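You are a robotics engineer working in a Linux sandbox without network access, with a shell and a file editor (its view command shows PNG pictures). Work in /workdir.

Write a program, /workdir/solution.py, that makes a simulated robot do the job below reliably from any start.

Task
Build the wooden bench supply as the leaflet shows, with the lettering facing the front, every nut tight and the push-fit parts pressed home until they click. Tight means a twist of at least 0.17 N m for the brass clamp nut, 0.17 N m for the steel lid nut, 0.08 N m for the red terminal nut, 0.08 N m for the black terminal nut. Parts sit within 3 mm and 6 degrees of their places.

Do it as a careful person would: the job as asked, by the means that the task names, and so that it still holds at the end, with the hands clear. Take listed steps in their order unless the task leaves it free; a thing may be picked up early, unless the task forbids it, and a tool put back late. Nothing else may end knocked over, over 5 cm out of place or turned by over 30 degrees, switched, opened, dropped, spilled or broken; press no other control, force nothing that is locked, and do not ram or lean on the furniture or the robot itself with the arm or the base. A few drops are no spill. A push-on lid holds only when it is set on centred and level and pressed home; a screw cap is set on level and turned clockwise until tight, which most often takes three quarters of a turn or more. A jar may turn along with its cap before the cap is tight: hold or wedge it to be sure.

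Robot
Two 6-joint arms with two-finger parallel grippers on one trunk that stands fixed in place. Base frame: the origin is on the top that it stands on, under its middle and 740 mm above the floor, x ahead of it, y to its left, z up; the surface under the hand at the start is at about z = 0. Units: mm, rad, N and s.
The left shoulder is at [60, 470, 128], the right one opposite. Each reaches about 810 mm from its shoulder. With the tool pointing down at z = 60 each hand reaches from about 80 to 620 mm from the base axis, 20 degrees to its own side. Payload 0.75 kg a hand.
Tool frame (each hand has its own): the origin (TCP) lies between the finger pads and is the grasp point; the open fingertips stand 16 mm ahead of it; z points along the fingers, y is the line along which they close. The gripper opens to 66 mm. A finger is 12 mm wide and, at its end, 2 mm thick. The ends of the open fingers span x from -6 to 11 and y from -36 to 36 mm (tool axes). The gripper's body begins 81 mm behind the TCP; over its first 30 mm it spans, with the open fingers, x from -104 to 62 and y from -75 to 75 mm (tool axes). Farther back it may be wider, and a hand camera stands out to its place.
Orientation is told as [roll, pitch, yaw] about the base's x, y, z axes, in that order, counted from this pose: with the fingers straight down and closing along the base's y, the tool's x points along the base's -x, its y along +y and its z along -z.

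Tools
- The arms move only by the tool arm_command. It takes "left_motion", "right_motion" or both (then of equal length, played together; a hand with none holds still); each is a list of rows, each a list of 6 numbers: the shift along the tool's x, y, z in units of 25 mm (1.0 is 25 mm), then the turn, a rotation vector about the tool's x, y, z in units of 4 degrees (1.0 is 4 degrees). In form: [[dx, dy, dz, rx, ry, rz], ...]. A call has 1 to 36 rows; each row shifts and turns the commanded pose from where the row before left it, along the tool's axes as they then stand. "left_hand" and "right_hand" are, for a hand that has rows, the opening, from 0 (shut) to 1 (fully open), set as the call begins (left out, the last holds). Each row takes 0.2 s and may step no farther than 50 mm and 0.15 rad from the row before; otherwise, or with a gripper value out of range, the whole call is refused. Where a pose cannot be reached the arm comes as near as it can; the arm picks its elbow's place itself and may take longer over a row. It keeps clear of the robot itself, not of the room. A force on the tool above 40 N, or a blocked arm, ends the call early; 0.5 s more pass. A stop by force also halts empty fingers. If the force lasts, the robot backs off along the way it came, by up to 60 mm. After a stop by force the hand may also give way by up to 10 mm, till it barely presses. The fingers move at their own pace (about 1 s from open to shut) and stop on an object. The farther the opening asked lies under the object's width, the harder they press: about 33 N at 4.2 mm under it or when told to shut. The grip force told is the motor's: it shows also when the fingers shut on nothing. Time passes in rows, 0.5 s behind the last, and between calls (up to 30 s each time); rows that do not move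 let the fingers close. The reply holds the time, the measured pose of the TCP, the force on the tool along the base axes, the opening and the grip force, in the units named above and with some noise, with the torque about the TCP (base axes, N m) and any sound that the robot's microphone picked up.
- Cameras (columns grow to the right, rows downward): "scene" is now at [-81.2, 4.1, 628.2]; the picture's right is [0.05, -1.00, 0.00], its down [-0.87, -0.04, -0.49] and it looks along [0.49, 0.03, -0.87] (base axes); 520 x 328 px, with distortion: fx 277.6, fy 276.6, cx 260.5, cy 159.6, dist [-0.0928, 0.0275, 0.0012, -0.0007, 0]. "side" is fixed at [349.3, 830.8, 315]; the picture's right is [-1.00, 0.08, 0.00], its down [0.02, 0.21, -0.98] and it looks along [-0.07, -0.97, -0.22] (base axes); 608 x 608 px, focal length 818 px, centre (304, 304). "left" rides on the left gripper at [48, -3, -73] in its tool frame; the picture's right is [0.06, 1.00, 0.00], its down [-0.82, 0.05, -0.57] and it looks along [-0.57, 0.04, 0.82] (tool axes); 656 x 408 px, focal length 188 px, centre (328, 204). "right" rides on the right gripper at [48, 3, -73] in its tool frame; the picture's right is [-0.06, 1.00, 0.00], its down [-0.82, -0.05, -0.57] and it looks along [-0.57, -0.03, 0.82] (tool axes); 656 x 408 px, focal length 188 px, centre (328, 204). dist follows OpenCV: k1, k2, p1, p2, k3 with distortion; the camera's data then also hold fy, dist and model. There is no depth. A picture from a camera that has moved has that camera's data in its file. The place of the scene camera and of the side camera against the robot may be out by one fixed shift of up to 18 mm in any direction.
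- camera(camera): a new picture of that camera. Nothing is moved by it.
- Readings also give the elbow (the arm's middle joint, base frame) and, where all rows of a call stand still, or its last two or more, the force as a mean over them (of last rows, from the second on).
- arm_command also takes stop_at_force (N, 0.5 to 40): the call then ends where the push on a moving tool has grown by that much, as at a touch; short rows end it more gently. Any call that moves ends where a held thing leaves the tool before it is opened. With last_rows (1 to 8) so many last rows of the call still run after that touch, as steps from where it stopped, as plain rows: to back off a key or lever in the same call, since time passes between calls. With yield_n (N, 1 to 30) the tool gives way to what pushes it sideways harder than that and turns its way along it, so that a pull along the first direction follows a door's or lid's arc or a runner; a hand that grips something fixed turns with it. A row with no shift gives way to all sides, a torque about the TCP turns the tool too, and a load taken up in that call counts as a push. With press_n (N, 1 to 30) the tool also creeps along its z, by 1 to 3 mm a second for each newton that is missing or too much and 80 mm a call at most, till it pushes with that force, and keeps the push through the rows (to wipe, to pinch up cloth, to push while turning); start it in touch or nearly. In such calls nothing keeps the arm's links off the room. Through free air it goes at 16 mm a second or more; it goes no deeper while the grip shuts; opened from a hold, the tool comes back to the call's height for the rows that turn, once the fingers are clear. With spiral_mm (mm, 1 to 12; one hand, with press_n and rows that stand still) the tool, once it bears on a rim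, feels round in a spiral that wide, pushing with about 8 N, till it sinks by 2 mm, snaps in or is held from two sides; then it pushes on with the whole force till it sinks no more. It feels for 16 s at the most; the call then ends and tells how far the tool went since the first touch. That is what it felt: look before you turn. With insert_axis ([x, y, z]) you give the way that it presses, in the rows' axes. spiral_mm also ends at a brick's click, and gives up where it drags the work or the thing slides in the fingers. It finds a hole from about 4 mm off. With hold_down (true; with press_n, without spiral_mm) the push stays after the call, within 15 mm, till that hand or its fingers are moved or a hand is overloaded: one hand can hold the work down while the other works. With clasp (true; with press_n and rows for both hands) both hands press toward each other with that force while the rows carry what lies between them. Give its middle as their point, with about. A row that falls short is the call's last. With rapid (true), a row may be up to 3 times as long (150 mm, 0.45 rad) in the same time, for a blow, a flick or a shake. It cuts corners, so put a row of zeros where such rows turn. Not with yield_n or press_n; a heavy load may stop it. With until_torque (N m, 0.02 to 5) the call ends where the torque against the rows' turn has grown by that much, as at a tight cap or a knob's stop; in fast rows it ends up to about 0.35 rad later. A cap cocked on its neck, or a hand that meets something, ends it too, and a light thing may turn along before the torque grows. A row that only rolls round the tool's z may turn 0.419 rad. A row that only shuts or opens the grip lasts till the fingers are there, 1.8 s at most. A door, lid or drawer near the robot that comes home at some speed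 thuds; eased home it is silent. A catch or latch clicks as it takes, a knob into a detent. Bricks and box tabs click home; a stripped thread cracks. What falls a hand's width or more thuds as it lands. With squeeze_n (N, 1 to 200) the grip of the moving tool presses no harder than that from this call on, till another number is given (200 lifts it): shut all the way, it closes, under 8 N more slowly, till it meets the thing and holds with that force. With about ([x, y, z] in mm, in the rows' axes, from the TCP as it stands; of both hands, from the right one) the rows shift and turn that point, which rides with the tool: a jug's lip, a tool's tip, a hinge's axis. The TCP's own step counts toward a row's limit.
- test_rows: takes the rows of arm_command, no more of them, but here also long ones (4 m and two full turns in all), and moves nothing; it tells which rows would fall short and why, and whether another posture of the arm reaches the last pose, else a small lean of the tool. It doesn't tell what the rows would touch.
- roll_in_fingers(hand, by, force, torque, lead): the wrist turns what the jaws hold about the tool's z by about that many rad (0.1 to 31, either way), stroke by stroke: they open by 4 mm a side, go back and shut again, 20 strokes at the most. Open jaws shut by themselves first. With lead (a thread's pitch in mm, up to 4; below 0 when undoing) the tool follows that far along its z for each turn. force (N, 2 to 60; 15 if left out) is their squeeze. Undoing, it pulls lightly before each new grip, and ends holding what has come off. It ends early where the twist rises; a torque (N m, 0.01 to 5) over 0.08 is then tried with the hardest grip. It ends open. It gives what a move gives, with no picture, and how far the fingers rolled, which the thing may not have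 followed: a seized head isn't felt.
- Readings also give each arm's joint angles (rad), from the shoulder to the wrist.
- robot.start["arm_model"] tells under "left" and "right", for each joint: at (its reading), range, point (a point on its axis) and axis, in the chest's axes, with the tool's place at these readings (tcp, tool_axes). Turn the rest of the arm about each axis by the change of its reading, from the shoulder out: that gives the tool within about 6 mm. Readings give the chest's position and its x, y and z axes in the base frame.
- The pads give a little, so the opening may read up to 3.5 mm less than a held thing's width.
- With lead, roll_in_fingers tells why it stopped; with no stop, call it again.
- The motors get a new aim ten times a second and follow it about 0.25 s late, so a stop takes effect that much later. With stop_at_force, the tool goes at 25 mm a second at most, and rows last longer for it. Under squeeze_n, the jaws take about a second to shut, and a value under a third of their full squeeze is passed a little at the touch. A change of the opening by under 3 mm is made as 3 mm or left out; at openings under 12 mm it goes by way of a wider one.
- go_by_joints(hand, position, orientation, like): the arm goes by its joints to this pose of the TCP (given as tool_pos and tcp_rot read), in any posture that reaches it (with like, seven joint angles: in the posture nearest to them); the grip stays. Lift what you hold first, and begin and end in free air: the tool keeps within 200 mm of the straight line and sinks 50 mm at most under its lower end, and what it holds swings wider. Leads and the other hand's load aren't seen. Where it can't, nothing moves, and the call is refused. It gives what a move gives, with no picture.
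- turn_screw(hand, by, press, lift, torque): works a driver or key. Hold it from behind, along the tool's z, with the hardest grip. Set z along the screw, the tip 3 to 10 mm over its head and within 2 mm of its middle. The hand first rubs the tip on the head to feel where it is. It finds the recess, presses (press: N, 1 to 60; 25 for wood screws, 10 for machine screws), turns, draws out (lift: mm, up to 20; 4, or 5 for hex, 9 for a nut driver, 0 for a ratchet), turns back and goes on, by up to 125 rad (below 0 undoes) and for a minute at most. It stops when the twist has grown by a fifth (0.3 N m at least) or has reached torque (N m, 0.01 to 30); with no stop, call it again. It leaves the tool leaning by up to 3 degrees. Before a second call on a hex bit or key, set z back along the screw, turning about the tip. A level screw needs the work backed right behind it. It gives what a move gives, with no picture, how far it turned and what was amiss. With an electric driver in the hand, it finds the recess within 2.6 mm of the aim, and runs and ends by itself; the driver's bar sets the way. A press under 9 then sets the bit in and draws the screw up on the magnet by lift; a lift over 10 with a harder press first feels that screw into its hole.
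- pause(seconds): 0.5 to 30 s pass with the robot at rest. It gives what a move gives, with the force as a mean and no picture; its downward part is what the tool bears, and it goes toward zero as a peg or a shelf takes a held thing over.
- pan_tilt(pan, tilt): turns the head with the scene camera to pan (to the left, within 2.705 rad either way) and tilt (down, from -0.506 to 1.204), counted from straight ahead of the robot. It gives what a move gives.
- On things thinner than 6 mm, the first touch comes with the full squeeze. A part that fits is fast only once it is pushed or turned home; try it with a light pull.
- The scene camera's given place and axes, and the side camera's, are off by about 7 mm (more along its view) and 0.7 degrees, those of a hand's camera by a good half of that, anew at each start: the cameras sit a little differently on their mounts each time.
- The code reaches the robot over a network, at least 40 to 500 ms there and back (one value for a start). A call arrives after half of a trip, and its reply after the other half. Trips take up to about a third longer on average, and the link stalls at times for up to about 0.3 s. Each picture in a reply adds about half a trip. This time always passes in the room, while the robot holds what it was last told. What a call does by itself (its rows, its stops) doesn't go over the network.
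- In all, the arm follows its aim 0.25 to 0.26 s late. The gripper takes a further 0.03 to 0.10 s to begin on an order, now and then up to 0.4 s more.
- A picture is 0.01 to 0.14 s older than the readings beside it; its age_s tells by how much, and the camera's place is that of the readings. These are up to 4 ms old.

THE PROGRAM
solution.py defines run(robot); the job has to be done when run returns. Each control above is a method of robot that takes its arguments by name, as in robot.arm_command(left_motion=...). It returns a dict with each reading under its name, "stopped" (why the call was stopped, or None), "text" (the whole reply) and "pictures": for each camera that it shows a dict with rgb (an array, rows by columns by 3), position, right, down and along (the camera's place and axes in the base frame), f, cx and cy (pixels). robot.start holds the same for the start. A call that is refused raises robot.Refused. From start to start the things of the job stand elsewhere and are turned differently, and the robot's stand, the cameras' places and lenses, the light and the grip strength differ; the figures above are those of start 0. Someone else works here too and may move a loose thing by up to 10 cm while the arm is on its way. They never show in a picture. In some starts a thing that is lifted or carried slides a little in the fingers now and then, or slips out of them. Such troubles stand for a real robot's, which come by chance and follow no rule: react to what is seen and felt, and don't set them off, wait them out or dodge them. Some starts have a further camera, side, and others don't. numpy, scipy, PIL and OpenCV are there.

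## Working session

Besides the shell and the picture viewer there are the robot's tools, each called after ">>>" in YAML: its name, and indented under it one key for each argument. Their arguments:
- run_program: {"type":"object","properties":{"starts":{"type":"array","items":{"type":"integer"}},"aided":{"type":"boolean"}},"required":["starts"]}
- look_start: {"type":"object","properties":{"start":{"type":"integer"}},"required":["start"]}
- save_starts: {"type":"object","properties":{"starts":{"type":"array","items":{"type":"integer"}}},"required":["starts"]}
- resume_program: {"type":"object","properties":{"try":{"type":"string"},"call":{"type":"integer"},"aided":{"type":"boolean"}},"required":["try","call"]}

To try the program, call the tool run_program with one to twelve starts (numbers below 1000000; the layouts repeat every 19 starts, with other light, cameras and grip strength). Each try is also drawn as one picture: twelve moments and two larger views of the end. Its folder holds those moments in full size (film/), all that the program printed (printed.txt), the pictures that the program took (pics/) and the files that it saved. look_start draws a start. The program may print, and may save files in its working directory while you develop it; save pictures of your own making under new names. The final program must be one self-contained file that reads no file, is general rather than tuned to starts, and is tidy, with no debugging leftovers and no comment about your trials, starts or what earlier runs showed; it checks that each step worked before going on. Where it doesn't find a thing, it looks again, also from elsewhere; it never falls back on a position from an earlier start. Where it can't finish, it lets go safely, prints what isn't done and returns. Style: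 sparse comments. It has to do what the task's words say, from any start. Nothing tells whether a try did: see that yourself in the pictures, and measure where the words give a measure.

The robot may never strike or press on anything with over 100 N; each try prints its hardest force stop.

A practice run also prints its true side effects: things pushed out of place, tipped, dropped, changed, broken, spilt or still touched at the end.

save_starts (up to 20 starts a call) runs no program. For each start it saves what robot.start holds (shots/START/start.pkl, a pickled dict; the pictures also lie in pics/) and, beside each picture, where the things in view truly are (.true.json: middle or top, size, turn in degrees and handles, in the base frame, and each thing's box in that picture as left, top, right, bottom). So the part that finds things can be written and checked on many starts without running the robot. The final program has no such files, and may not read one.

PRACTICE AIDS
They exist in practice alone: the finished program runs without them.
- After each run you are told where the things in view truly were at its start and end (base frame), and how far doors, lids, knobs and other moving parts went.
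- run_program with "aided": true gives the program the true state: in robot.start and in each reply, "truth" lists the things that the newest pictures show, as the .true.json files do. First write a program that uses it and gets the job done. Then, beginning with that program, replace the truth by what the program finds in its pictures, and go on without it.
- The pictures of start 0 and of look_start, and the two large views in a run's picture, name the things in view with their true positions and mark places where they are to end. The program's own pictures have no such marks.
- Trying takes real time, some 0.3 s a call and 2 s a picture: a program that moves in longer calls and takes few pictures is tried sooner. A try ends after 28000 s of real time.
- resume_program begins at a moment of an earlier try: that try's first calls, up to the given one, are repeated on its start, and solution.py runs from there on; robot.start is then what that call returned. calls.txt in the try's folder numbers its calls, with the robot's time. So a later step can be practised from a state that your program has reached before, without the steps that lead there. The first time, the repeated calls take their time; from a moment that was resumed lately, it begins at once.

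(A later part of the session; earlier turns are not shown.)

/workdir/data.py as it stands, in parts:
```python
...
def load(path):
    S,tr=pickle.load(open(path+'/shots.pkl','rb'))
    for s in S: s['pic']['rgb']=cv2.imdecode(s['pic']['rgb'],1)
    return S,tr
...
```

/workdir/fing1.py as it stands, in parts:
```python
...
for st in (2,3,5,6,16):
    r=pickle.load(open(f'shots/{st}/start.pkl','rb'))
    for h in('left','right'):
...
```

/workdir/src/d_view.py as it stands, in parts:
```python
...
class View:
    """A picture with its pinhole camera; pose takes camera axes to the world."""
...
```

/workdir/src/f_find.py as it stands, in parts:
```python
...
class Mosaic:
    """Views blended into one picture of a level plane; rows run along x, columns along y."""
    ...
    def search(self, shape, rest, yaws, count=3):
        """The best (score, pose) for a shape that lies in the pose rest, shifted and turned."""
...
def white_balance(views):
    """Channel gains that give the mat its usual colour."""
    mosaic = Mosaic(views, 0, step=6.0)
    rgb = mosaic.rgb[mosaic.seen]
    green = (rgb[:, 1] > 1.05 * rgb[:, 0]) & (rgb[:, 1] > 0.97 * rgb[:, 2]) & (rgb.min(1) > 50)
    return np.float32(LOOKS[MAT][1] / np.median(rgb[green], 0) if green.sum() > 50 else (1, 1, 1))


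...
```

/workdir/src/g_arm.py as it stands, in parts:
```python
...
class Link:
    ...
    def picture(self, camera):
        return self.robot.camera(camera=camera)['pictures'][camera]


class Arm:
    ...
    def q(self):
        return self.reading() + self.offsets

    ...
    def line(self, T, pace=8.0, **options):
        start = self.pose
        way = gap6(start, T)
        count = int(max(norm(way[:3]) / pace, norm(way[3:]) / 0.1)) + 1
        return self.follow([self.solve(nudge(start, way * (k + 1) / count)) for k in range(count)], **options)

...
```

>>> run_program:
  starts: [19,20,23,24,25,28,30,31,33,36,37]
  aided: true

```text
start 19: the program ran to its end; ended at 155 s after 99 calls; force stops 0; side effects: none; picture: runs/028_start19/film.png
truly, at the start (base frame, mm): plywood supply case middle [278.0, -5.0, 46.0], turned -94.0 degrees; ring transformer middle [138.0, 317.0, 15.0], turned -79.0 degrees; steel clamp disc middle [223.0, 221.0, 18.0], turned -90.0 degrees; green regulator board middle [450.0, 2.0, 17.0], turned 12.0 degrees; cream front panel middle [433.0, 194.0, 36.0], turned -90.0 degrees; black back panel middle [478.0, 194.0, 36.0], turned -90.0 degrees; plywood supply lid middle [360.0, -185.0, 17.0], turned -91.0 degrees; brass clamp nut middle [314.0, 103.0, 8.0], turned -92.0 degrees; blue smoothing capacitor middle [403.0, 278.0, 11.0], turned 75.0 degrees; finned heat sink middle [302.0, 275.0, 9.0], turned -49.0 degrees; steel lid nut middle [459.0, 71.0, 8.0], turned -81.0 degrees; steel lid nut middle [416.0, -30.0, 8.0], turned -125.0 degrees; black panel voltmeter middle [363.0, -355.0, 12.0], turned -114.0 degrees; red rocker switch middle [273.0, -322.0, 8.0], turned 151.0 degrees; blue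 charging outlet middle [154.0, -74.0, 8.0], turned -158.0 degrees; white voltage knob middle [150.0, -363.0, 9.0], turned 122.0 degrees
truly, at the end (base frame, mm): plywood supply case middle [278.0, -5.0, 46.0], turned -94.0 degrees; ring transformer middle [138.0, 317.0, 15.0], turned -79.0 degrees; steel clamp disc middle [223.0, 221.0, 18.0], turned -90.0 degrees; green regulator board middle [450.0, 2.0, 17.0], turned 12.0 degrees; cream front panel middle [433.0, 194.0, 36.0], turned -90.0 degrees; black back panel middle [478.0, 194.0, 36.0], turned -90.0 degrees; plywood supply lid middle [360.0, -185.0, 17.0], turned -91.0 degrees; brass clamp nut middle [314.0, 103.0, 8.0], turned -92.0 degrees; blue smoothing capacitor middle [403.0, 278.0, 11.0], turned 75.0 degrees; finned heat sink middle [302.0, 275.0, 9.0], turned -49.0 degrees; steel lid nut middle [459.0, 71.0, 8.0], turned -81.0 degrees; steel lid nut middle [416.0, -30.0, 8.0], turned -125.0 degrees; black panel voltmeter middle [363.0, -355.0, 12.0], turned -114.0 degrees; red rocker switch middle [273.0, -322.0, 8.0], turned 151.0 degrees; blue charging outlet middle [154.0, -74.0, 8.0], turned -158.0 degrees; white voltage knob middle [150.0, -363.0, 9.0], turned 122.0 degrees
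38 [1.1 2.8 0.  0.  0.  0.3] cpu 8

start 20: the program crashed; ended at 134 s after 94 calls; force stops 0; side effects: none; picture: runs/028_start20/film.png
truly, at the start (base frame, mm): plywood supply case middle [221.0, 48.0, 46.0], turned -84.0 degrees; ring transformer middle [334.0, 398.0, 15.0], turned -108.0 degrees; steel clamp disc middle [189.0, 278.0, 18.0], turned -88.0 degrees; green regulator board middle [173.0, 269.0, 26.0], turned 94.0 degrees; cream front panel middle [399.0, 258.0, 36.0], turned -88.0 degrees; black back panel middle [444.0, 259.0, 36.0], turned -88.0 degrees; plywood supply lid middle [325.0, -145.0, 17.0], turned -100.0 degrees; brass clamp nut middle [248.0, 161.0, 8.0], turned -90.0 degrees; blue smoothing capacitor middle [388.0, 64.0, 11.0], turned -18.0 degrees; finned heat sink middle [507.0, 304.0, 9.0], turned 140.0 degrees; steel lid nut middle [381.0, 157.0, 8.0], turned 78.0 degrees; steel lid nut middle [355.0, -11.0, 8.0], turned -7.0 degrees; black panel voltmeter middle [140.0, -73.0, 12.0], turned -20.0 degrees; red rocker switch middle [342.0, 91.0, 8.0], turned -105.0 degrees; blue charging outlet middle [232.0, -329.0, 8.0], turned -15.0 degrees; white voltage knob middle [73.0, -171.0, 9.0], turned -177.0 degrees
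truly, at the end (base frame, mm): plywood supply case middle [221.0, 48.0, 46.0], turned -84.0 degrees; ring transformer middle [334.0, 398.0, 15.0], turned -108.0 degrees; steel clamp disc middle [189.0, 278.0, 18.0], turned -88.0 degrees; green regulator board middle [173.0, 269.0, 26.0], turned 94.0 degrees; cream front panel middle [399.0, 258.0, 36.0], turned -88.0 degrees; black back panel middle [444.0, 259.0, 36.0], turned -88.0 degrees; plywood supply lid middle [325.0, -145.0, 17.0], turned -100.0 degrees; brass clamp nut middle [248.0, 161.0, 8.0], turned -90.0 degrees; blue smoothing capacitor middle [388.0, 64.0, 11.0], turned -18.0 degrees; finned heat sink middle [507.0, 304.0, 9.0], turned 140.0 degrees; steel lid nut middle [381.0, 157.0, 8.0], turned 78.0 degrees; steel lid nut middle [355.0, -11.0, 8.0], turned -7.0 degrees; black panel voltmeter middle [140.0, -73.0, 12.0], turned -20.0 degrees; red rocker switch middle [342.0, 91.0, 8.0], turned -105.0 degrees; blue charging outlet middle [232.0, -329.0, 8.0], turned -15.0 degrees; white voltage knob middle [73.0, -171.0, 9.0], turned -177.0 degrees
Traceback (most recent call last):
  File "solution.py", line 1732, in run
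    if slack(arm.hand,T)>0: job.go(arm,T);S.append(pack(arm.look(),'survey'))
                            ~~~~~~^^^^^^^
  File "solution.py", line 1456, in go
    raise Trouble(f'the {arm.hand} arm was stopped on its way')
<run_path>.Trouble: the right arm was stopped on its way

start 23: the program ran to its end; ended at 154 s after 99 calls; force stops 0; side effects: none; picture: runs/028_start23/film.png
truly, at the start (base frame, mm): plywood supply case middle [331.0, -64.0, 46.0], turned -92.0 degrees; ring transformer middle [151.0, -17.0, 15.0], turned -96.0 degrees; steel clamp disc middle [273.0, 171.0, 18.0], turned -90.0 degrees; green regulator board middle [486.0, -106.0, 18.0], turned 67.0 degrees; cream front panel middle [483.0, 144.0, 36.0], turned -90.0 degrees; black back panel middle [528.0, 144.0, 36.0], turned -90.0 degrees; plywood supply lid middle [440.0, -276.0, 17.0], turned -179.0 degrees; brass clamp nut middle [385.0, 56.0, 8.0], turned -99.0 degrees; blue smoothing capacitor middle [180.0, 191.0, 11.0], turned 143.0 degrees; finned heat sink middle [266.0, 251.0, 9.0], turned 166.0 degrees; steel lid nut middle [480.0, 5.0, 8.0], turned -13.0 degrees; steel lid nut middle [462.0, -133.0, 8.0], turned -162.0 degrees; black panel voltmeter middle [93.0, -309.0, 12.0], turned 26.0 degrees; red rocker switch middle [227.0, -468.0, 8.0], turned -69.0 degrees; blue charging outlet middle [197.0, -162.0, 8.0], turned -141.0 degrees; white voltage knob middle [186.0, -228.0, 9.0], turned 73.0 degrees
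truly, at the end (base frame, mm): plywood supply case middle [331.0, -64.0, 46.0], turned -92.0 degrees; ring transformer middle [151.0, -17.0, 15.0], turned -96.0 degrees; steel clamp disc middle [273.0, 171.0, 18.0], turned -90.0 degrees; green regulator board middle [486.0, -106.0, 18.0], turned 67.0 degrees; cream front panel middle [483.0, 144.0, 36.0], turned -90.0 degrees; black back panel middle [528.0, 144.0, 36.0], turned -90.0 degrees; plywood supply lid middle [440.0, -276.0, 17.0], turned -179.0 degrees; brass clamp nut middle [385.0, 56.0, 8.0], turned -99.0 degrees; blue smoothing capacitor middle [180.0, 191.0, 11.0], turned 143.0 degrees; finned heat sink middle [266.0, 251.0, 9.0], turned 166.0 degrees; steel lid nut middle [480.0, 5.0, 8.0], turned -13.0 degrees; steel lid nut middle [462.0, -133.0, 8.0], turned -162.0 degrees; black panel voltmeter middle [93.0, -309.0, 12.0], turned 26.0 degrees; red rocker switch middle [227.0, -468.0, 8.0], turned -69.0 degrees; blue charging outlet middle [197.0, -162.0, 8.0], turned -141.0 degrees; white voltage knob middle [186.0, -228.0, 9.0], turned 73.0 degrees
38 [ 0.2 -4.2  0.   0.   0.  -0. ] cpu 8

start 24: the program ran to its end; ended at 153 s after 99 calls; force stops 0; side effects: none; picture: runs/028_start24/film.png
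truly, at the start (base frame, mm): plywood supply case middle [266.0, -36.0, 46.0], turned -88.0 degrees; ring transformer middle [121.0, 315.0, 15.0], turned -114.0 degrees; steel clamp disc middle [235.0, 213.0, 18.0], turned -91.0 degrees; green regulator board middle [125.0, 198.0, 8.0], turned -2.0 degrees; cream front panel middle [445.0, 181.0, 36.0], turned -91.0 degrees; black back panel middle [490.0, 180.0, 36.0], turned -91.0 degrees; plywood supply lid middle [396.0, -236.0, 17.0], turned -91.0 degrees; brass clamp nut middle [345.0, 82.0, 8.0], turned -170.0 degrees; blue smoothing capacitor middle [483.0, -25.0, 11.0], turned -45.0 degrees; finned heat sink middle [387.0, 287.0, 9.0], turned 76.0 degrees; steel lid nut middle [458.0, 61.0, 8.0], turned 24.0 degrees; steel lid nut middle [434.0, -91.0, 8.0], turned 120.0 degrees; black panel voltmeter middle [160.0, -356.0, 12.0], turned 1.0 degrees; red rocker switch middle [132.0, -79.0, 8.0], turned -154.0 degrees; blue charging outlet middle [256.0, -358.0, 8.0], turned 1.0 degrees; white voltage knob middle [426.0, 15.0, 9.0], turned -159.0 degrees
truly, at the end (base frame, mm): plywood supply case middle [266.0, -36.0, 46.0], turned -88.0 degrees; ring transformer middle [121.0, 315.0, 15.0], turned -114.0 degrees; steel clamp disc middle [235.0, 213.0, 18.0], turned -91.0 degrees; green regulator board middle [125.0, 198.0, 8.0], turned -2.0 degrees; cream front panel middle [445.0, 181.0, 36.0], turned -91.0 degrees; black back panel middle [490.0, 180.0, 36.0], turned -91.0 degrees; plywood supply lid middle [396.0, -236.0, 17.0], turned -91.0 degrees; brass clamp nut middle [345.0, 82.0, 8.0], turned -170.0 degrees; blue smoothing capacitor middle [483.0, -25.0, 11.0], turned -45.0 degrees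; finned heat sink middle [387.0, 287.0, 9.0], turned 76.0 degrees; steel lid nut middle [458.0, 61.0, 8.0], turned 24.0 degrees; steel lid nut middle [434.0, -91.0, 8.0], turned 120.0 degrees; black panel voltmeter middle [160.0, -356.0, 12.0], turned 1.0 degrees; red rocker switch middle [132.0, -79.0, 8.0], turned -154.0 degrees; blue charging outlet middle [256.0, -358.0, 8.0], turned 1.0 degrees; white voltage knob middle [426.0, 15.0, 9.0], turned -159.0 degrees
38 [-2.3  0.1  0.   0.   0.  -0.4] cpu 10

start 25: the program ran to its end; ended at 147 s after 99 calls; force stops 0; side effects: none; picture: runs/028_start25/film.png
truly, at the start (base frame, mm): plywood supply case middle [355.0, -65.0, 46.0], turned -95.0 degrees; ring transformer middle [182.0, 78.0, 15.0], turned -131.0 degrees; steel clamp disc middle [268.0, 190.0, 18.0], turned -91.0 degrees; green regulator board middle [424.0, 268.0, 11.0], turned -97.0 degrees; cream front panel middle [478.0, 159.0, 36.0], turned -91.0 degrees; black back panel middle [523.0, 158.0, 36.0], turned -91.0 degrees; plywood supply lid middle [385.0, -293.0, 17.0], turned -179.0 degrees; brass clamp nut middle [229.0, -16.0, 8.0], turned -72.0 degrees; blue smoothing capacitor middle [293.0, 259.0, 11.0], turned -127.0 degrees; finned heat sink middle [273.0, 104.0, 9.0], turned -40.0 degrees; steel lid nut middle [484.0, -79.0, 8.0], turned 9.0 degrees; steel lid nut middle [531.0, -51.0, 8.0], turned -76.0 degrees; black panel voltmeter middle [148.0, -199.0, 12.0], turned 113.0 degrees; red rocker switch middle [437.0, -441.0, 8.0], turned 96.0 degrees; blue charging outlet middle [239.0, -245.0, 8.0], turned -151.0 degrees; white voltage knob middle [89.0, -215.0, 9.0], turned 84.0 degrees
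truly, at the end (base frame, mm): plywood supply case middle [355.0, -65.0, 46.0], turned -95.0 degrees; ring transformer middle [182.0, 78.0, 15.0], turned -131.0 degrees; steel clamp disc middle [268.0, 190.0, 18.0], turned -91.0 degrees; green regulator board middle [424.0, 268.0, 11.0], turned -97.0 degrees; cream front panel middle [478.0, 159.0, 36.0], turned -91.0 degrees; black back panel middle [523.0, 158.0, 36.0], turned -91.0 degrees; plywood supply lid middle [385.0, -293.0, 17.0], turned -179.0 degrees; brass clamp nut middle [229.0, -16.0, 8.0], turned -72.0 degrees; blue smoothing capacitor middle [293.0, 259.0, 11.0], turned -127.0 degrees; finned heat sink middle [273.0, 104.0, 9.0], turned -40.0 degrees; steel lid nut middle [484.0, -79.0, 8.0], turned 9.0 degrees; steel lid nut middle [531.0, -51.0, 8.0], turned -76.0 degrees; black panel voltmeter middle [148.0, -199.0, 12.0], turned 113.0 degrees; red rocker switch middle [437.0, -441.0, 8.0], turned 96.0 degrees; blue charging outlet middle [239.0, -245.0, 8.0], turned -151.0 degrees; white voltage knob middle [89.0, -215.0, 9.0], turned 84.0 degrees
38 [ 2.5  0.1  0.   0.   0.  -0.1] cpu 8

start 28: the program ran to its end; ended at 151 s after 99 calls; force stops 0; side effects: none; picture: runs/028_start28/film.png
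truly, at the start (base frame, mm): plywood supply case middle [207.0, -68.0, 46.0], turned -84.0 degrees; ring transformer middle [103.0, 79.0, 15.0], turned -63.0 degrees; steel clamp disc middle [179.0, 214.0, 18.0], turned -89.0 degrees; green regulator board middle [123.0, 252.0, 8.0], turned -113.0 degrees; cream front panel middle [390.0, 191.0, 36.0], turned -89.0 degrees; black back panel middle [435.0, 192.0, 36.0], turned -89.0 degrees; plywood supply lid middle [372.0, -276.0, 17.0], turned -177.0 degrees; brass clamp nut middle [205.0, 73.0, 8.0], turned -174.0 degrees; blue smoothing capacitor middle [448.0, 38.0, 11.0], turned 92.0 degrees; finned heat sink middle [349.0, 39.0, 9.0], turned -113.0 degrees; steel lid nut middle [420.0, -48.0, 8.0], turned -125.0 degrees; steel lid nut middle [407.0, -108.0, 8.0], turned -73.0 degrees; black panel voltmeter middle [195.0, -245.0, 12.0], turned -142.0 degrees; red rocker switch middle [331.0, -127.0, 8.0], turned 117.0 degrees; blue charging outlet middle [257.0, -336.0, 8.0], turned -112.0 degrees; white voltage knob middle [56.0, -216.0, 9.0], turned -131.0 degrees
truly, at the end (base frame, mm): plywood supply case middle [207.0, -68.0, 46.0], turned -84.0 degrees; ring transformer middle [103.0, 79.0, 15.0], turned -63.0 degrees; steel clamp disc middle [179.0, 214.0, 18.0], turned -89.0 degrees; green regulator board middle [123.0, 252.0, 8.0], turned -113.0 degrees; cream front panel middle [390.0, 191.0, 36.0], turned -89.0 degrees; black back panel middle [435.0, 192.0, 36.0], turned -89.0 degrees; plywood supply lid middle [372.0, -276.0, 17.0], turned -177.0 degrees; brass clamp nut middle [205.0, 73.0, 8.0], turned -174.0 degrees; blue smoothing capacitor middle [448.0, 38.0, 11.0], turned 92.0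 degrees; finned heat sink middle [349.0, 39.0, 9.0], turned -113.0 degrees; steel lid nut middle [420.0, -48.0, 8.0], turned -125.0 degrees; steel lid nut middle [407.0, -108.0, 8.0], turned -73.0 degrees; black panel voltmeter middle [195.0, -245.0, 12.0], turned -142.0 degrees; red rocker switch middle [331.0, -127.0, 8.0], turned 117.0 degrees; blue charging outlet middle [257.0, -336.0, 8.0], turned -112.0 degrees; white voltage knob middle [56.0, -216.0, 9.0], turned -131.0 degrees
38 [ 5.6 -1.8  0.   0.   0.  -0.2] cpu 8

start 30: the program ran to its end; ended at 155 s after 99 calls; force stops 0; side effects: none; picture: runs/028_start30/film.png
truly, at the start (base frame, mm): plywood supply case middle [195.0, -85.0, 46.0], turned -70.0 degrees; ring transformer middle [214.0, 277.0, 15.0], turned -62.0 degrees; steel clamp disc middle [173.0, 171.0, 18.0], turned -90.0 degrees; green regulator board middle [494.0, 175.0, 8.0], turned 64.0 degrees; cream front panel middle [383.0, 144.0, 36.0], turned -90.0 degrees; black back panel middle [428.0, 144.0, 36.0], turned -90.0 degrees; plywood supply lid middle [360.0, -334.0, 17.0], turned 16.0 degrees; brass clamp nut middle [226.0, 51.0, 8.0], turned 148.0 degrees; blue smoothing capacitor middle [441.0, -68.0, 11.0], turned 109.0 degrees; finned heat sink middle [78.0, 146.0, 9.0], turned -33.0 degrees; steel lid nut middle [382.0, 0.0, 8.0], turned 33.0 degrees; steel lid nut middle [363.0, -127.0, 8.0], turned 24.0 degrees; black panel voltmeter middle [430.0, -5.0, 12.0], turned 88.0 degrees; red rocker switch middle [353.0, -191.0, 8.0], turned -40.0 degrees; blue charging outlet middle [109.0, -218.0, 8.0], turned -141.0 degrees; white voltage knob middle [330.0, 17.0, 9.0], turned -4.0 degrees
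truly, at the end (base frame, mm): plywood supply case middle [195.0, -85.0, 46.0], turned -70.0 degrees; ring transformer middle [214.0, 277.0, 15.0], turned -62.0 degrees; steel clamp disc middle [173.0, 171.0, 18.0], turned -90.0 degrees; green regulator board middle [494.0, 175.0, 8.0], turned 64.0 degrees; cream front panel middle [383.0, 144.0, 36.0], turned -90.0 degrees; black back panel middle [428.0, 144.0, 36.0], turned -90.0 degrees; plywood supply lid middle [360.0, -334.0, 17.0], turned 16.0 degrees; brass clamp nut middle [226.0, 51.0, 8.0], turned 148.0 degrees; blue smoothing capacitor middle [441.0, -68.0, 11.0], turned 109.0 degrees; finned heat sink middle [78.0, 146.0, 9.0], turned -33.0 degrees; steel lid nut middle [382.0, 0.0, 8.0], turned 33.0 degrees; steel lid nut middle [363.0, -127.0, 8.0], turned 24.0 degrees; black panel voltmeter middle [430.0, -5.0, 12.0], turned 88.0 degrees; red rocker switch middle [353.0, -191.0, 8.0], turned -40.0 degrees; blue charging outlet middle [109.0, -218.0, 8.0], turned -141.0 degrees; white voltage knob middle [330.0, 17.0, 9.0], turned -4.0 degrees
38 [6.7 0.7 0.  0.  0.  0.5] cpu 8

start 31: the program crashed; ended at 142 s after 94 calls; force stops 0; side effects: none; picture: runs/028_start31/film.png
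truly, at the start (base frame, mm): plywood supply case middle [355.0, 52.0, 46.0], turned -95.0 degrees; ring transformer middle [215.0, 128.0, 15.0], turned -78.0 degrees; steel clamp disc middle [272.0, 311.0, 18.0], turned -90.0 degrees; green regulator board middle [175.0, 240.0, 8.0], turned 118.0 degrees; cream front panel middle [482.0, 282.0, 36.0], turned -90.0 degrees; black back panel middle [527.0, 282.0, 36.0], turned -90.0 degrees; plywood supply lid middle [397.0, -172.0, 17.0], turned -86.0 degrees; brass clamp nut middle [286.0, 176.0, 8.0], turned -108.0 degrees; blue smoothing capacitor middle [622.0, 215.0, 11.0], turned 120.0 degrees; finned heat sink middle [593.0, 279.0, 9.0], turned 32.0 degrees; steel lid nut middle [487.0, 88.0, 8.0], turned -67.0 degrees; steel lid nut middle [514.0, -16.0, 8.0], turned 62.0 degrees; black panel voltmeter middle [123.0, -283.0, 12.0], turned 179.0 degrees; red rocker switch middle [480.0, -307.0, 8.0], turned -128.0 degrees; blue charging outlet middle [327.0, -294.0, 8.0], turned 77.0 degrees; white voltage knob middle [81.0, -128.0, 9.0], turned 51.0 degrees
truly, at the end (base frame, mm): plywood supply case middle [355.0, 52.0, 46.0], turned -95.0 degrees; ring transformer middle [215.0, 128.0, 15.0], turned -78.0 degrees; steel clamp disc middle [272.0, 311.0, 18.0], turned -90.0 degrees; green regulator board middle [175.0, 240.0, 8.0], turned 118.0 degrees; cream front panel middle [482.0, 282.0, 36.0], turned -90.0 degrees; black back panel middle [527.0, 282.0, 36.0], turned -90.0 degrees; plywood supply lid middle [397.0, -172.0, 17.0], turned -86.0 degrees; brass clamp nut middle [286.0, 176.0, 8.0], turned -108.0 degrees; blue smoothing capacitor middle [622.0, 215.0, 11.0], turned 120.0 degrees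; finned heat sink middle [593.0, 279.0, 9.0], turned 32.0 degrees; steel lid nut middle [487.0, 88.0, 8.0], turned -67.0 degrees; steel lid nut middle [514.0, -16.0, 8.0], turned 62.0 degrees; black panel voltmeter middle [123.0, -283.0, 12.0], turned 179.0 degrees; red rocker switch middle [480.0, -307.0, 8.0], turned -128.0 degrees; blue charging outlet middle [327.0, -294.0, 8.0], turned 77.0 degrees; white voltage knob middle [81.0, -128.0, 9.0], turned 51.0 degrees
Traceback (most recent call last):
  File "solution.py", line 1732, in run
    if slack(arm.hand,T)>0: job.go(arm,T);S.append(pack(arm.look(),'survey'))
                            ~~~~~~^^^^^^^
  File "solution.py", line 1456, in go
    raise Trouble(f'the {arm.hand} arm was stopped on its way')
<run_path>.Trouble: the right arm was stopped on its way

start 33: the program ran to its end; ended at 149 s after 99 calls; force stops 0; side effects: none; picture: runs/028_start33/film.png
truly, at the start (base frame, mm): plywood supply case middle [319.0, -47.0, 46.0], turned -89.0 degrees; ring transformer middle [92.0, 65.0, 15.0], turned 101.0 degrees; steel clamp disc middle [278.0, 173.0, 18.0], turned -88.0 degrees; green regulator board middle [366.0, 157.0, 24.0], turned 171.0 degrees; cream front panel middle [489.0, 153.0, 36.0], turned -88.0 degrees; black back panel middle [534.0, 155.0, 36.0], turned -88.0 degrees; plywood supply lid middle [415.0, -243.0, 17.0], turned 95.0 degrees; brass clamp nut middle [320.0, 57.0, 8.0], turned -89.0 degrees; blue smoothing capacitor middle [331.0, 247.0, 11.0], turned 72.0 degrees; finned heat sink middle [507.0, -22.0, 9.0], turned 131.0 degrees; steel lid nut middle [447.0, -23.0, 8.0], turned -66.0 degrees; steel lid nut middle [496.0, -111.0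, 8.0], turned 19.0 degrees; black panel voltmeter middle [444.0, -387.0, 12.0], turned 152.0 degrees; red rocker switch middle [177.0, -116.0, 8.0], turned 163.0 degrees; blue charging outlet middle [257.0, -192.0, 8.0], turned -30.0 degrees; white voltage knob middle [220.0, -431.0, 9.0], turned -85.0 degrees
truly, at the end (base frame, mm): plywood supply case middle [319.0, -47.0, 46.0], turned -89.0 degrees; ring transformer middle [92.0, 65.0, 15.0], turned 101.0 degrees; steel clamp disc middle [278.0, 173.0, 18.0], turned -88.0 degrees; green regulator board middle [366.0, 157.0, 24.0], turned 171.0 degrees; cream front panel middle [489.0, 153.0, 36.0], turned -88.0 degrees; black back panel middle [534.0, 155.0, 36.0], turned -88.0 degrees; plywood supply lid middle [415.0, -243.0, 17.0], turned 95.0 degrees; brass clamp nut middle [320.0, 57.0, 8.0], turned -89.0 degrees; blue smoothing capacitor middle [331.0, 247.0, 11.0], turned 72.0 degrees; finned heat sink middle [507.0, -22.0, 9.0], turned 131.0 degrees; steel lid nut middle [447.0, -23.0, 8.0], turned -66.0 degrees; steel lid nut middle [496.0, -111.0, 8.0], turned 19.0 degrees; black panel voltmeter middle [444.0, -387.0, 12.0], turned 152.0 degrees; red rocker switch middle [177.0, -116.0, 8.0], turned 163.0 degrees; blue charging outlet middle [257.0, -192.0, 8.0], turned -30.0 degrees; white voltage knob middle [220.0, -431.0, 9.0], turned -85.0 degrees
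38 [-1.6 -1.7  0.   0.   0.  -0.2] cpu 10

start 36: the program crashed; ended at 136 s after 94 calls; force stops 0; side effects: none; picture: runs/028_start36/film.png
truly, at the start (base frame, mm): plywood supply case middle [326.0, 30.0, 46.0], turned -81.0 degrees; ring transformer middle [218.0, 173.0, 15.0], turned -109.0 degrees; steel clamp disc middle [273.0, 271.0, 18.0], turned -90.0 degrees; green regulator board middle [329.0, 364.0, 8.0], turned 136.0 degrees; cream front panel middle [483.0, 243.0, 36.0], turned -90.0 degrees; black back panel middle [528.0, 243.0, 36.0], turned -90.0 degrees; plywood supply lid middle [443.0, -164.0, 17.0], turned -90.0 degrees; brass clamp nut middle [376.0, 149.0, 8.0], turned -88.0 degrees; blue smoothing capacitor middle [398.0, 322.0, 11.0], turned 95.0 degrees; finned heat sink middle [451.0, 230.0, 15.0], turned -5.0 degrees; steel lid nut middle [462.0, 109.0, 8.0], turned 24.0 degrees; steel lid nut middle [525.0, -16.0, 8.0], turned 62.0 degrees; black panel voltmeter middle [278.0, -326.0, 12.0], turned 149.0 degrees; red rocker switch middle [219.0, -162.0, 8.0], turned -31.0 degrees; blue charging outlet middle [529.0, 41.0, 8.0], turned -127.0 degrees; white voltage knob middle [112.0, -218.0, 9.0], turned 31.0 degrees
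truly, at the end (base frame, mm): plywood supply case middle [326.0, 30.0, 46.0], turned -81.0 degrees; ring transformer middle [218.0, 173.0, 15.0], turned -109.0 degrees; steel clamp disc middle [273.0, 271.0, 18.0], turned -90.0 degrees; green regulator board middle [329.0, 364.0, 8.0], turned 136.0 degrees; cream front panel middle [483.0, 243.0, 36.0], turned -90.0 degrees; black back panel middle [528.0, 243.0, 36.0], turned -90.0 degrees; plywood supply lid middle [443.0, -164.0, 17.0], turned -90.0 degrees; brass clamp nut middle [376.0, 149.0, 8.0], turned -88.0 degrees; blue smoothing capacitor middle [398.0, 322.0, 11.0], turned 95.0 degrees; finned heat sink middle [451.0, 230.0, 15.0], turned -5.0 degrees; steel lid nut middle [462.0, 109.0, 8.0], turned 24.0 degrees; steel lid nut middle [525.0, -16.0, 8.0], turned 62.0 degrees; black panel voltmeter middle [278.0, -326.0, 12.0], turned 149.0 degrees; red rocker switch middle [219.0, -162.0, 8.0], turned -31.0 degrees; blue charging outlet middle [529.0, 41.0, 8.0], turned -127.0 degrees; white voltage knob middle [112.0, -218.0, 9.0], turned 31.0 degrees
Traceback (most recent call last):
  File "solution.py", line 1732, in run
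    if slack(arm.hand,T)>0: job.go(arm,T);S.append(pack(arm.look(),'survey'))
                            ~~~~~~^^^^^^^
  File "solution.py", line 1456, in go
    raise Trouble(f'the {arm.hand} arm was stopped on its way')
<run_path>.Trouble: the right arm was stopped on its way

start 37: the program crashed; ended at 148 s after 94 calls; force stops 0; side effects: none; picture: runs/028_start37/film.png
truly, at the start (base frame, mm): plywood supply case middle [355.0, 16.0, 46.0], turned -79.0 degrees; ring transformer middle [195.0, 177.0, 15.0], turned -118.0 degrees; steel clamp disc middle [273.0, 271.0, 18.0], turned -90.0 degrees; green regulator board middle [261.0, 292.0, 25.0], turned 109.0 degrees; cream front panel middle [483.0, 243.0, 36.0], turned -90.0 degrees; black back panel middle [528.0, 243.0, 36.0], turned -90.0 degrees; plywood supply lid middle [469.0, -189.0, 17.0], turned 84.0 degrees; brass clamp nut middle [208.0, 81.0, 8.0], turned -129.0 degrees; blue smoothing capacitor middle [513.0, 130.0, 11.0], turned -38.0 degrees; finned heat sink middle [396.0, 341.0, 9.0], turned -80.0 degrees; steel lid nut middle [412.0, 143.0, 8.0], turned -87.0 degrees; steel lid nut middle [531.0, 39.0, 8.0], turned 138.0 degrees; black panel voltmeter middle [223.0, -325.0, 12.0], turned 169.0 degrees; red rocker switch middle [171.0, -228.0, 8.0], turned -104.0 degrees; blue charging outlet middle [150.0, -164.0, 8.0], turned 65.0 degrees; white voltage knob middle [498.0, -313.0, 9.0], turned -27.0 degrees
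truly, at the end (base frame, mm): plywood supply case middle [355.0, 16.0, 46.0], turned -79.0 degrees; ring transformer middle [195.0, 177.0, 15.0], turned -118.0 degrees; steel clamp disc middle [273.0, 271.0, 18.0], turned -90.0 degrees; green regulator board middle [261.0, 292.0, 25.0], turned 109.0 degrees; cream front panel middle [483.0, 243.0, 36.0], turned -90.0 degrees; black back panel middle [528.0, 243.0, 36.0], turned -90.0 degrees; plywood supply lid middle [469.0, -189.0, 17.0], turned 84.0 degrees; brass clamp nut middle [208.0, 81.0, 8.0], turned -129.0 degrees; blue smoothing capacitor middle [513.0, 130.0, 11.0], turned -38.0 degrees; finned heat sink middle [396.0, 341.0, 9.0], turned -80.0 degrees; steel lid nut middle [412.0, 143.0, 8.0], turned -87.0 degrees; steel lid nut middle [531.0, 39.0, 8.0], turned 138.0 degrees; black panel voltmeter middle [223.0, -325.0, 12.0], turned 169.0 degrees; red rocker switch middle [171.0, -228.0, 8.0], turned -104.0 degrees; blue charging outlet middle [150.0, -164.0, 8.0], turned 65.0 degrees; white voltage knob middle [498.0, -313.0, 9.0], turned -27.0 degrees
Traceback (most recent call last):
  File "solution.py", line 1732, in run
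    if slack(arm.hand,T)>0: job.go(arm,T);S.append(pack(arm.look(),'survey'))
                            ~~~~~~^^^^^^^
  File "solution.py", line 1456, in go
    raise Trouble(f'the {arm.hand} arm was stopped on its way')
<run_path>.Trouble: the right arm was stopped on its way
```

```bash
cd /workdir; for s in 20 31 36 37; do tail -22 runs/028_start$s/log.txt | grep -v "^left\|^chest\|^head\|elbow\|torque\|gap\|grip" | cut -c1-250; done
```

```text
right_tool_pos: [171.5, -247.6, 162.7]
right_tcp_rot: [-0.026, -0.11, 0.59]
right_ft_force: [1.1, 2.1, -1.5]
right_joint angles: [1.173, -0.393, 0.0, 2.187, -0.086, 1.271, 0.606]
right joints allow a turn about the tool's z of: [2.269, -3.665]
the right upper arm leant on something, up to 43 N
hardest press of base, trunk or arm so far: 40 N
stops so far: 2
stopped in row 8 (right hand): the arm was blocked (upper arm on something outside); the commanded pose is now the measured one
right_tool_pos: [166.8, -253.8, 159.4]
right_tcp_rot: [-0.126, -0.107, 0.462]
right_ft_force: [-0.2, -2.3, -1.8]
right_joint angles: [1.248, -0.358, 0.0, 2.175, -0.168, 1.342, 0.831]
right joints allow a turn about the tool's z of: [2.094, -3.84]
the right upper arm leant on something, up to 45 N
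hardest press of base, trunk or arm so far: 44 N
stops so far: 3
stopped in row 6 (right hand): the arm was blocked (upper arm on something outside); the commanded pose is now the measured one
right_tool_pos: [166.3, -250.4, 162.2]
right_tcp_rot: [0.026, -0.054, 0.511]
right_ft_force: [1.9, -0.7, 0.0]
right_joint angles: [1.127, -0.394, 0.0, 2.189, -0.01, 1.29, 0.618]
right joints allow a turn about the tool's z of: [2.443, -3.665]
the right upper arm leant on something, up to 37 N
hardest press of base, trunk or arm so far: 35 N
stops so far: 3
stopped in row 8 (right hand): the arm was blocked (upper arm on something outside); the commanded pose is now the measured one
right_tool_pos: [171.2, -250.4, 161.4]
right_tcp_rot: [-0.07, -0.105, 0.475]
right_ft_force: [2.3, -0.9, -1.5]
right_joint angles: [1.199, -0.37, 0.0, 2.175, -0.124, 1.307, 0.759]
right joints allow a turn about the tool's z of: [2.269, -3.84]
the right upper arm leant on something, up to 41 N
hardest press of base, trunk or arm so far: 39 N
stops so far: 3
stopped in row 7 (right hand): the arm was blocked (upper arm on something outside); the commanded pose is now the measured one
```

```bash
cd /workdir; grep -n -B14 "leant" runs/028_start31/log.txt | grep "#\|right_tool_pos\|right_joint \|right_elbow\|leant" | cut -c1-200; grep -l "leant" runs/*/log.txt; ls runs/028_start31/film | head -20
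```

```text
33-right_tool_pos: [241.8, -343.8, 253.6]
39-right_joint angles: [0.599, -0.452, 0.0, 1.925, 0.009, 1.669, 0.044]
40-right_elbow: [-4.0, -514.0, 424.1]
42:the right upper arm leant on something, up to 20 N
667-right_tool_pos: [250.7, -351.6, 252.2]
673-right_joint angles: [0.63, -0.438, 0.0, 1.92, -0.086, 1.669, -0.154]
674-right_elbow: [0.9, -513.1, 425.0]
676:the right upper arm leant on something, up to 17 N
692-right_tool_pos: [251.0, -350.8, 253.1]
698-right_joint angles: [0.634, -0.436, 0.0, 1.918, -0.087, 1.669, -0.154]
699-right_elbow: [0.9, -513.1, 425.0]
701:the right upper arm leant on something, up to 7 N
716-right_tool_pos: [251.1, -350.5, 253.3]
722-right_joint angles: [0.635, -0.436, 0.0, 1.916, -0.087, 1.669, -0.154]
723-right_elbow: [0.9, -513.1, 425.0]
725:the right upper arm leant on something, up to 7 N
740-right_tool_pos: [251.2, -350.3, 253.5]
746-right_joint angles: [0.635, -0.436, 0.0, 1.915, -0.087, 1.667, -0.154]
747-right_elbow: [1.9, -512.8, 425.1]
749:the right upper arm leant on something, up to 5 N
764-right_tool_pos: [251.4, -349.9, 253.4]
770-right_joint angles: [0.637, -0.435, 0.0, 1.915, -0.087, 1.667, -0.154]
771-right_elbow: [1.9, -512.8, 425.1]
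773:the right upper arm leant on something, up to 7 N
788-right_tool_pos: [251.4, -349.7, 253.5]
794-right_joint angles: [0.637, -0.435, 0.0, 1.915, -0.087, 1.667, -0.154]
795-right_elbow: [1.9, -512.8, 425.1]
797:the right upper arm leant on something, up to 6 N
812-right_tool_pos: [251.5, -349.6, 253.7]
818-right_joint angles: [0.639, -0.435, 0.0, 1.913, -0.087, 1.667, -0.154]
819-right_elbow: [1.9, -512.8, 425.1]
821:the right upper arm leant on something, up to 4 N
836-right_tool_pos: [251.5, -349.4, 253.7]
842-right_joint angles: [0.639, -0.435, 0.0, 1.913, -0.087, 1.667, -0.154]
843-right_elbow: [1.9, -512.8, 425.1]
845:the right upper arm leant on something, up to 8 N
860-right_tool_pos: [251.6, -349.4, 253.9]
866-right_joint angles: [0.639, -0.435, 0.0, 1.913, -0.087, 1.667, -0.154]
867-right_elbow: [1.9, -512.8, 425.1]
869:the right upper arm leant on something, up to 8 N
884-right_tool_pos: [251.7, -349.2, 254.0]
890-right_joint angles: [0.639, -0.435, 0.0, 1.913, -0.087, 1.667, -0.154]
891-right_elbow: [1.9, -512.8, 425.1]
893:the right upper arm leant on something, up to 4 N
908-right_tool_pos: [251.7, -349.2, 254.0]
914-right_joint angles: [0.641, -0.435, 0.0, 1.913, -0.087, 1.667, -0.154]
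915-right_elbow: [1.9, -512.8, 425.1]
917:the right upper arm leant on something, up to 6 N
932-right_tool_pos: [251.7, -349.0, 254.0]
938-right_joint angles: [0.641, -0.435, 0.0, 1.913, -0.087, 1.667, -0.154]
939-right_elbow: [1.9, -512.8, 425.1]
941:the right upper arm leant on something, up to 6 N
1140-right_tool_pos: [166.8, -253.8, 159.4]
1146-right_joint angles: [1.248, -0.358, 0.0, 2.175, -0.168, 1.342, 0.831]
1147-right_elbow: [44.1, -517.0, 429.8]
1149:the right upper arm leant on something, up to 45 N
runs/028_start20/log.txt
runs/028_start31/log.txt
runs/028_start36/log.txt
runs/028_start37/log.txt
00_0s.png
01_7s.png
02_19s.png
03_33s.png
04_46s.png
05_57s.png
06_72s.png
07_89s.png
08_103s.png
09_116s.png
10_130s.png
11_142s.png
```

View /workdir/runs/028_start31/film.png

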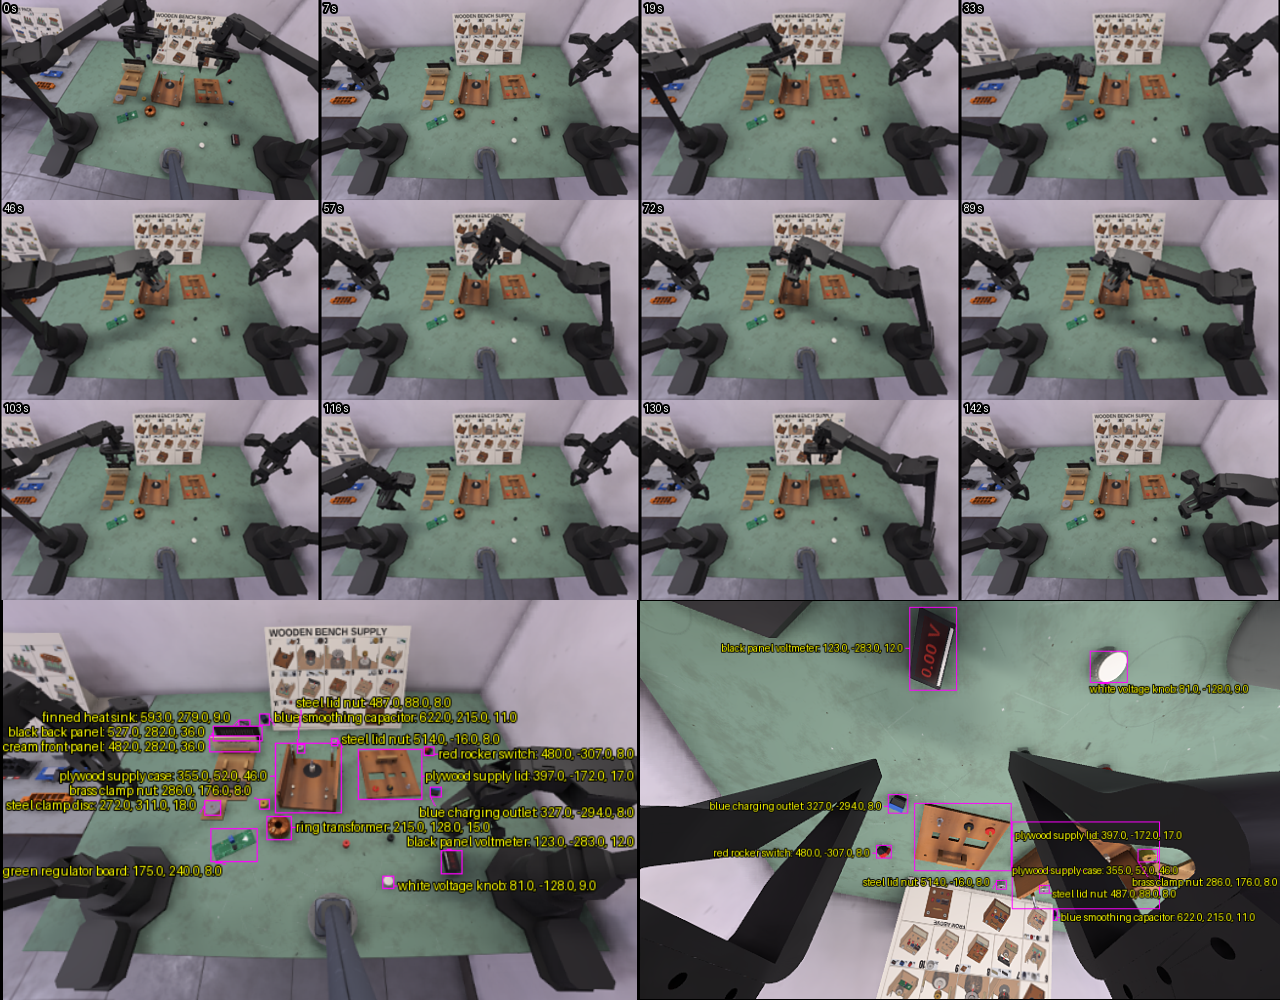

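```bash
cd /workdir; cat > t.py <<'E'
import glob,re,numpy as np
for f in sorted(glob.glob('runs/028*/log.txt')):
    t=open(f).read().split('#')[1:];free=[];hit=[]
    for c in t:
        m=re.search(r'right_elbow: \[(.*)\]',c);q=re.search(r'right_joint angles: \[(.*)\]',c)
        if m: (hit if 'leant' in c else free).append((eval(m.group(1)),eval(q.group(1))[0]))
    st=int(f.split('start')[1].split('/')[0])
    print(st,st%19,'free min',min(free,key=lambda e:e[0][1]),'hit',sorted({(round(e[0][1]),round(e[1],1)) for e in hit}))
E
python3 t.py; python3 - <<'E'
import json,glob
for st in range(19):
    T=json.load(open(f'/workdir/shots/{st}/pics/000_scene.true.json'))['things']
    import math
    near=sorted((round(math.hypot(t['centre'][0]-60,abs(t['centre'][1])-470)),t['name'].split()[-1],t['centre'][:2]) for t in T)[:2]
    print(st,[t['centre'][:2] for t in T if 'case' in t['name']],near)
E
```

```text
19 0 free min ((-37.9, -543.9, 408.0), 0.646) hit []
20 1 free min ((-24.0, -523.0, 417.0), 0.564) hit [(-525, 1.2), (-523, 0.6)]
23 4 free min ((-38.1, -543.0, 407.9), 0.641) hit []
24 5 free min ((-36.1, -547.0, 408.1), 0.677) hit []
25 6 free min ((-40.8, -544.0, 407.1), 0.637) hit []
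28 9 free min ((-38.8, -546.1, 406.9), 0.656) hit []
30 11 free min ((14.2, -557.0, 418.1), 1.089) hit []
31 12 free min ((-4.0, -514.0, 424.1), 0.6) hit [(-517, 1.2), (-514, 0.6), (-513, 0.6)]
33 14 free min ((-34.9, -543.1, 409.9), 0.654) hit []
36 17 free min ((-15.8, -519.1, 419.9), 0.572) hit [(-525, 1.1), (-519, 0.6)]
37 18 free min ((-12.0, -518.0, 420.9), 0.586) hit [(-520, 1.2), (-518, 0.6), (-517, 0.6)]
0 [[278.0, -5.0]] [(140, 'knob', [150.0, -363.0]), (172, 'transformer', [138.0, 317.0])]
1 [[221.0, 48.0]] [(222, 'outlet', [232.0, -329.0]), (231, 'board', [173.0, 269.0])]
2 [[335.0, -59.0]] [(214, 'switch', [84.0, -257.0]), (274, 'outlet', [155.0, -213.0])]
3 [[335.0, 50.0]] [(227, 'voltmeter', [269.0, -382.0]), (263, 'board', [177.0, 235.0])]
4 [[331.0, -64.0]] [(164, 'voltmeter', [93.0, -309.0]), (167, 'switch', [227.0, -468.0])]
5 [[266.0, -36.0]] [(152, 'voltmeter', [160.0, -356.0]), (167, 'transformer', [121.0, 315.0])]
6 [[355.0, -65.0]] [(257, 'knob', [89.0, -215.0]), (285, 'voltmeter', [148.0, -199.0])]
7 [[301.0, -66.0]] [(129, 'outlet', [115.0, -353.0]), (242, 'capacitor', [191.0, 267.0])]
8 [[190.0, -75.0]] [(152, 'outlet', [106.0, -325.0]), (173, 'voltmeter', [231.0, -441.0])]
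9 [[207.0, -68.0]] [(227, 'board', [123.0, 252.0]), (239, 'outlet', [258.0, -336.0])]
10 [[295.0, -56.0]] [(195, 'switch', [179.0, -315.0]), (273, 'capacitor', [195.0, 233.0])]
11 [[194.0, -85.0]] [(247, 'transformer', [214.0, 277.0]), (257, 'outlet', [109.0, -218.0])]
12 [[355.0, 52.0]] [(197, 'voltmeter', [123.0, -283.0]), (257, 'board', [175.0, 240.0])]
13 [[249.0, -5.0]] [(231, 'voltmeter', [87.0, -241.0]), (258, 'capacitor', [121.0, 219.0])]
14 [[319.0, -47.0]] [(165, 'knob', [220.0, -431.0]), (341, 'outlet', [257.0, -192.0])]
15 [[312.0, 49.0]] [(219, 'voltmeter', [233.0, -336.0]), (261, 'board', [292.0, 350.0])]
16 [[296.0, -12.0]] [(204, 'transformer', [148.0, 286.0]), (298, 'disc', [223.0, 221.0])]
17 [[326.0, 30.0]] [(257, 'knob', [112.0, -218.0]), (262, 'voltmeter', [279.0, -326.0])]
18 [[355.0, 16.0]] [(218, 'voltmeter', [223.0, -325.0]), (266, 'switch', [171.0, -228.0])]
```

```bash
cd /workdir; cat > t.py <<'E'
from data import *
ims=[]
for st in range(19):
    d=pickle.load(open(f'shots/{st}/start.pkl','rb'));v=View(d['pictures']['scene']);v.rgb*=white_balance([v])
    M=Mosaic([v],0,(100,800,-800,-200),step=4.);im=np.clip(M.rgb,0,255).astype(np.uint8)[::-1,::-1,::-1].copy()
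    for y in(-500,-600,-700): cv2.line(im,(int((-200-y)/4),0),(int((-200-y)/4),12),(0,0,255),1)
    cv2.putText(im,str(st),(3,170),0,.5,(0,255,255),1);ims.append(im)
ims.append(ims[0]*0)
cv2.imwrite('v/a.png',np.vstack([np.hstack(ims[k:k+7]+[ims[0]*0]*(7-len(ims[k:k+7]))) for k in(0,7,14)]))
E
python3 t.py
```

```text
(no output)
```

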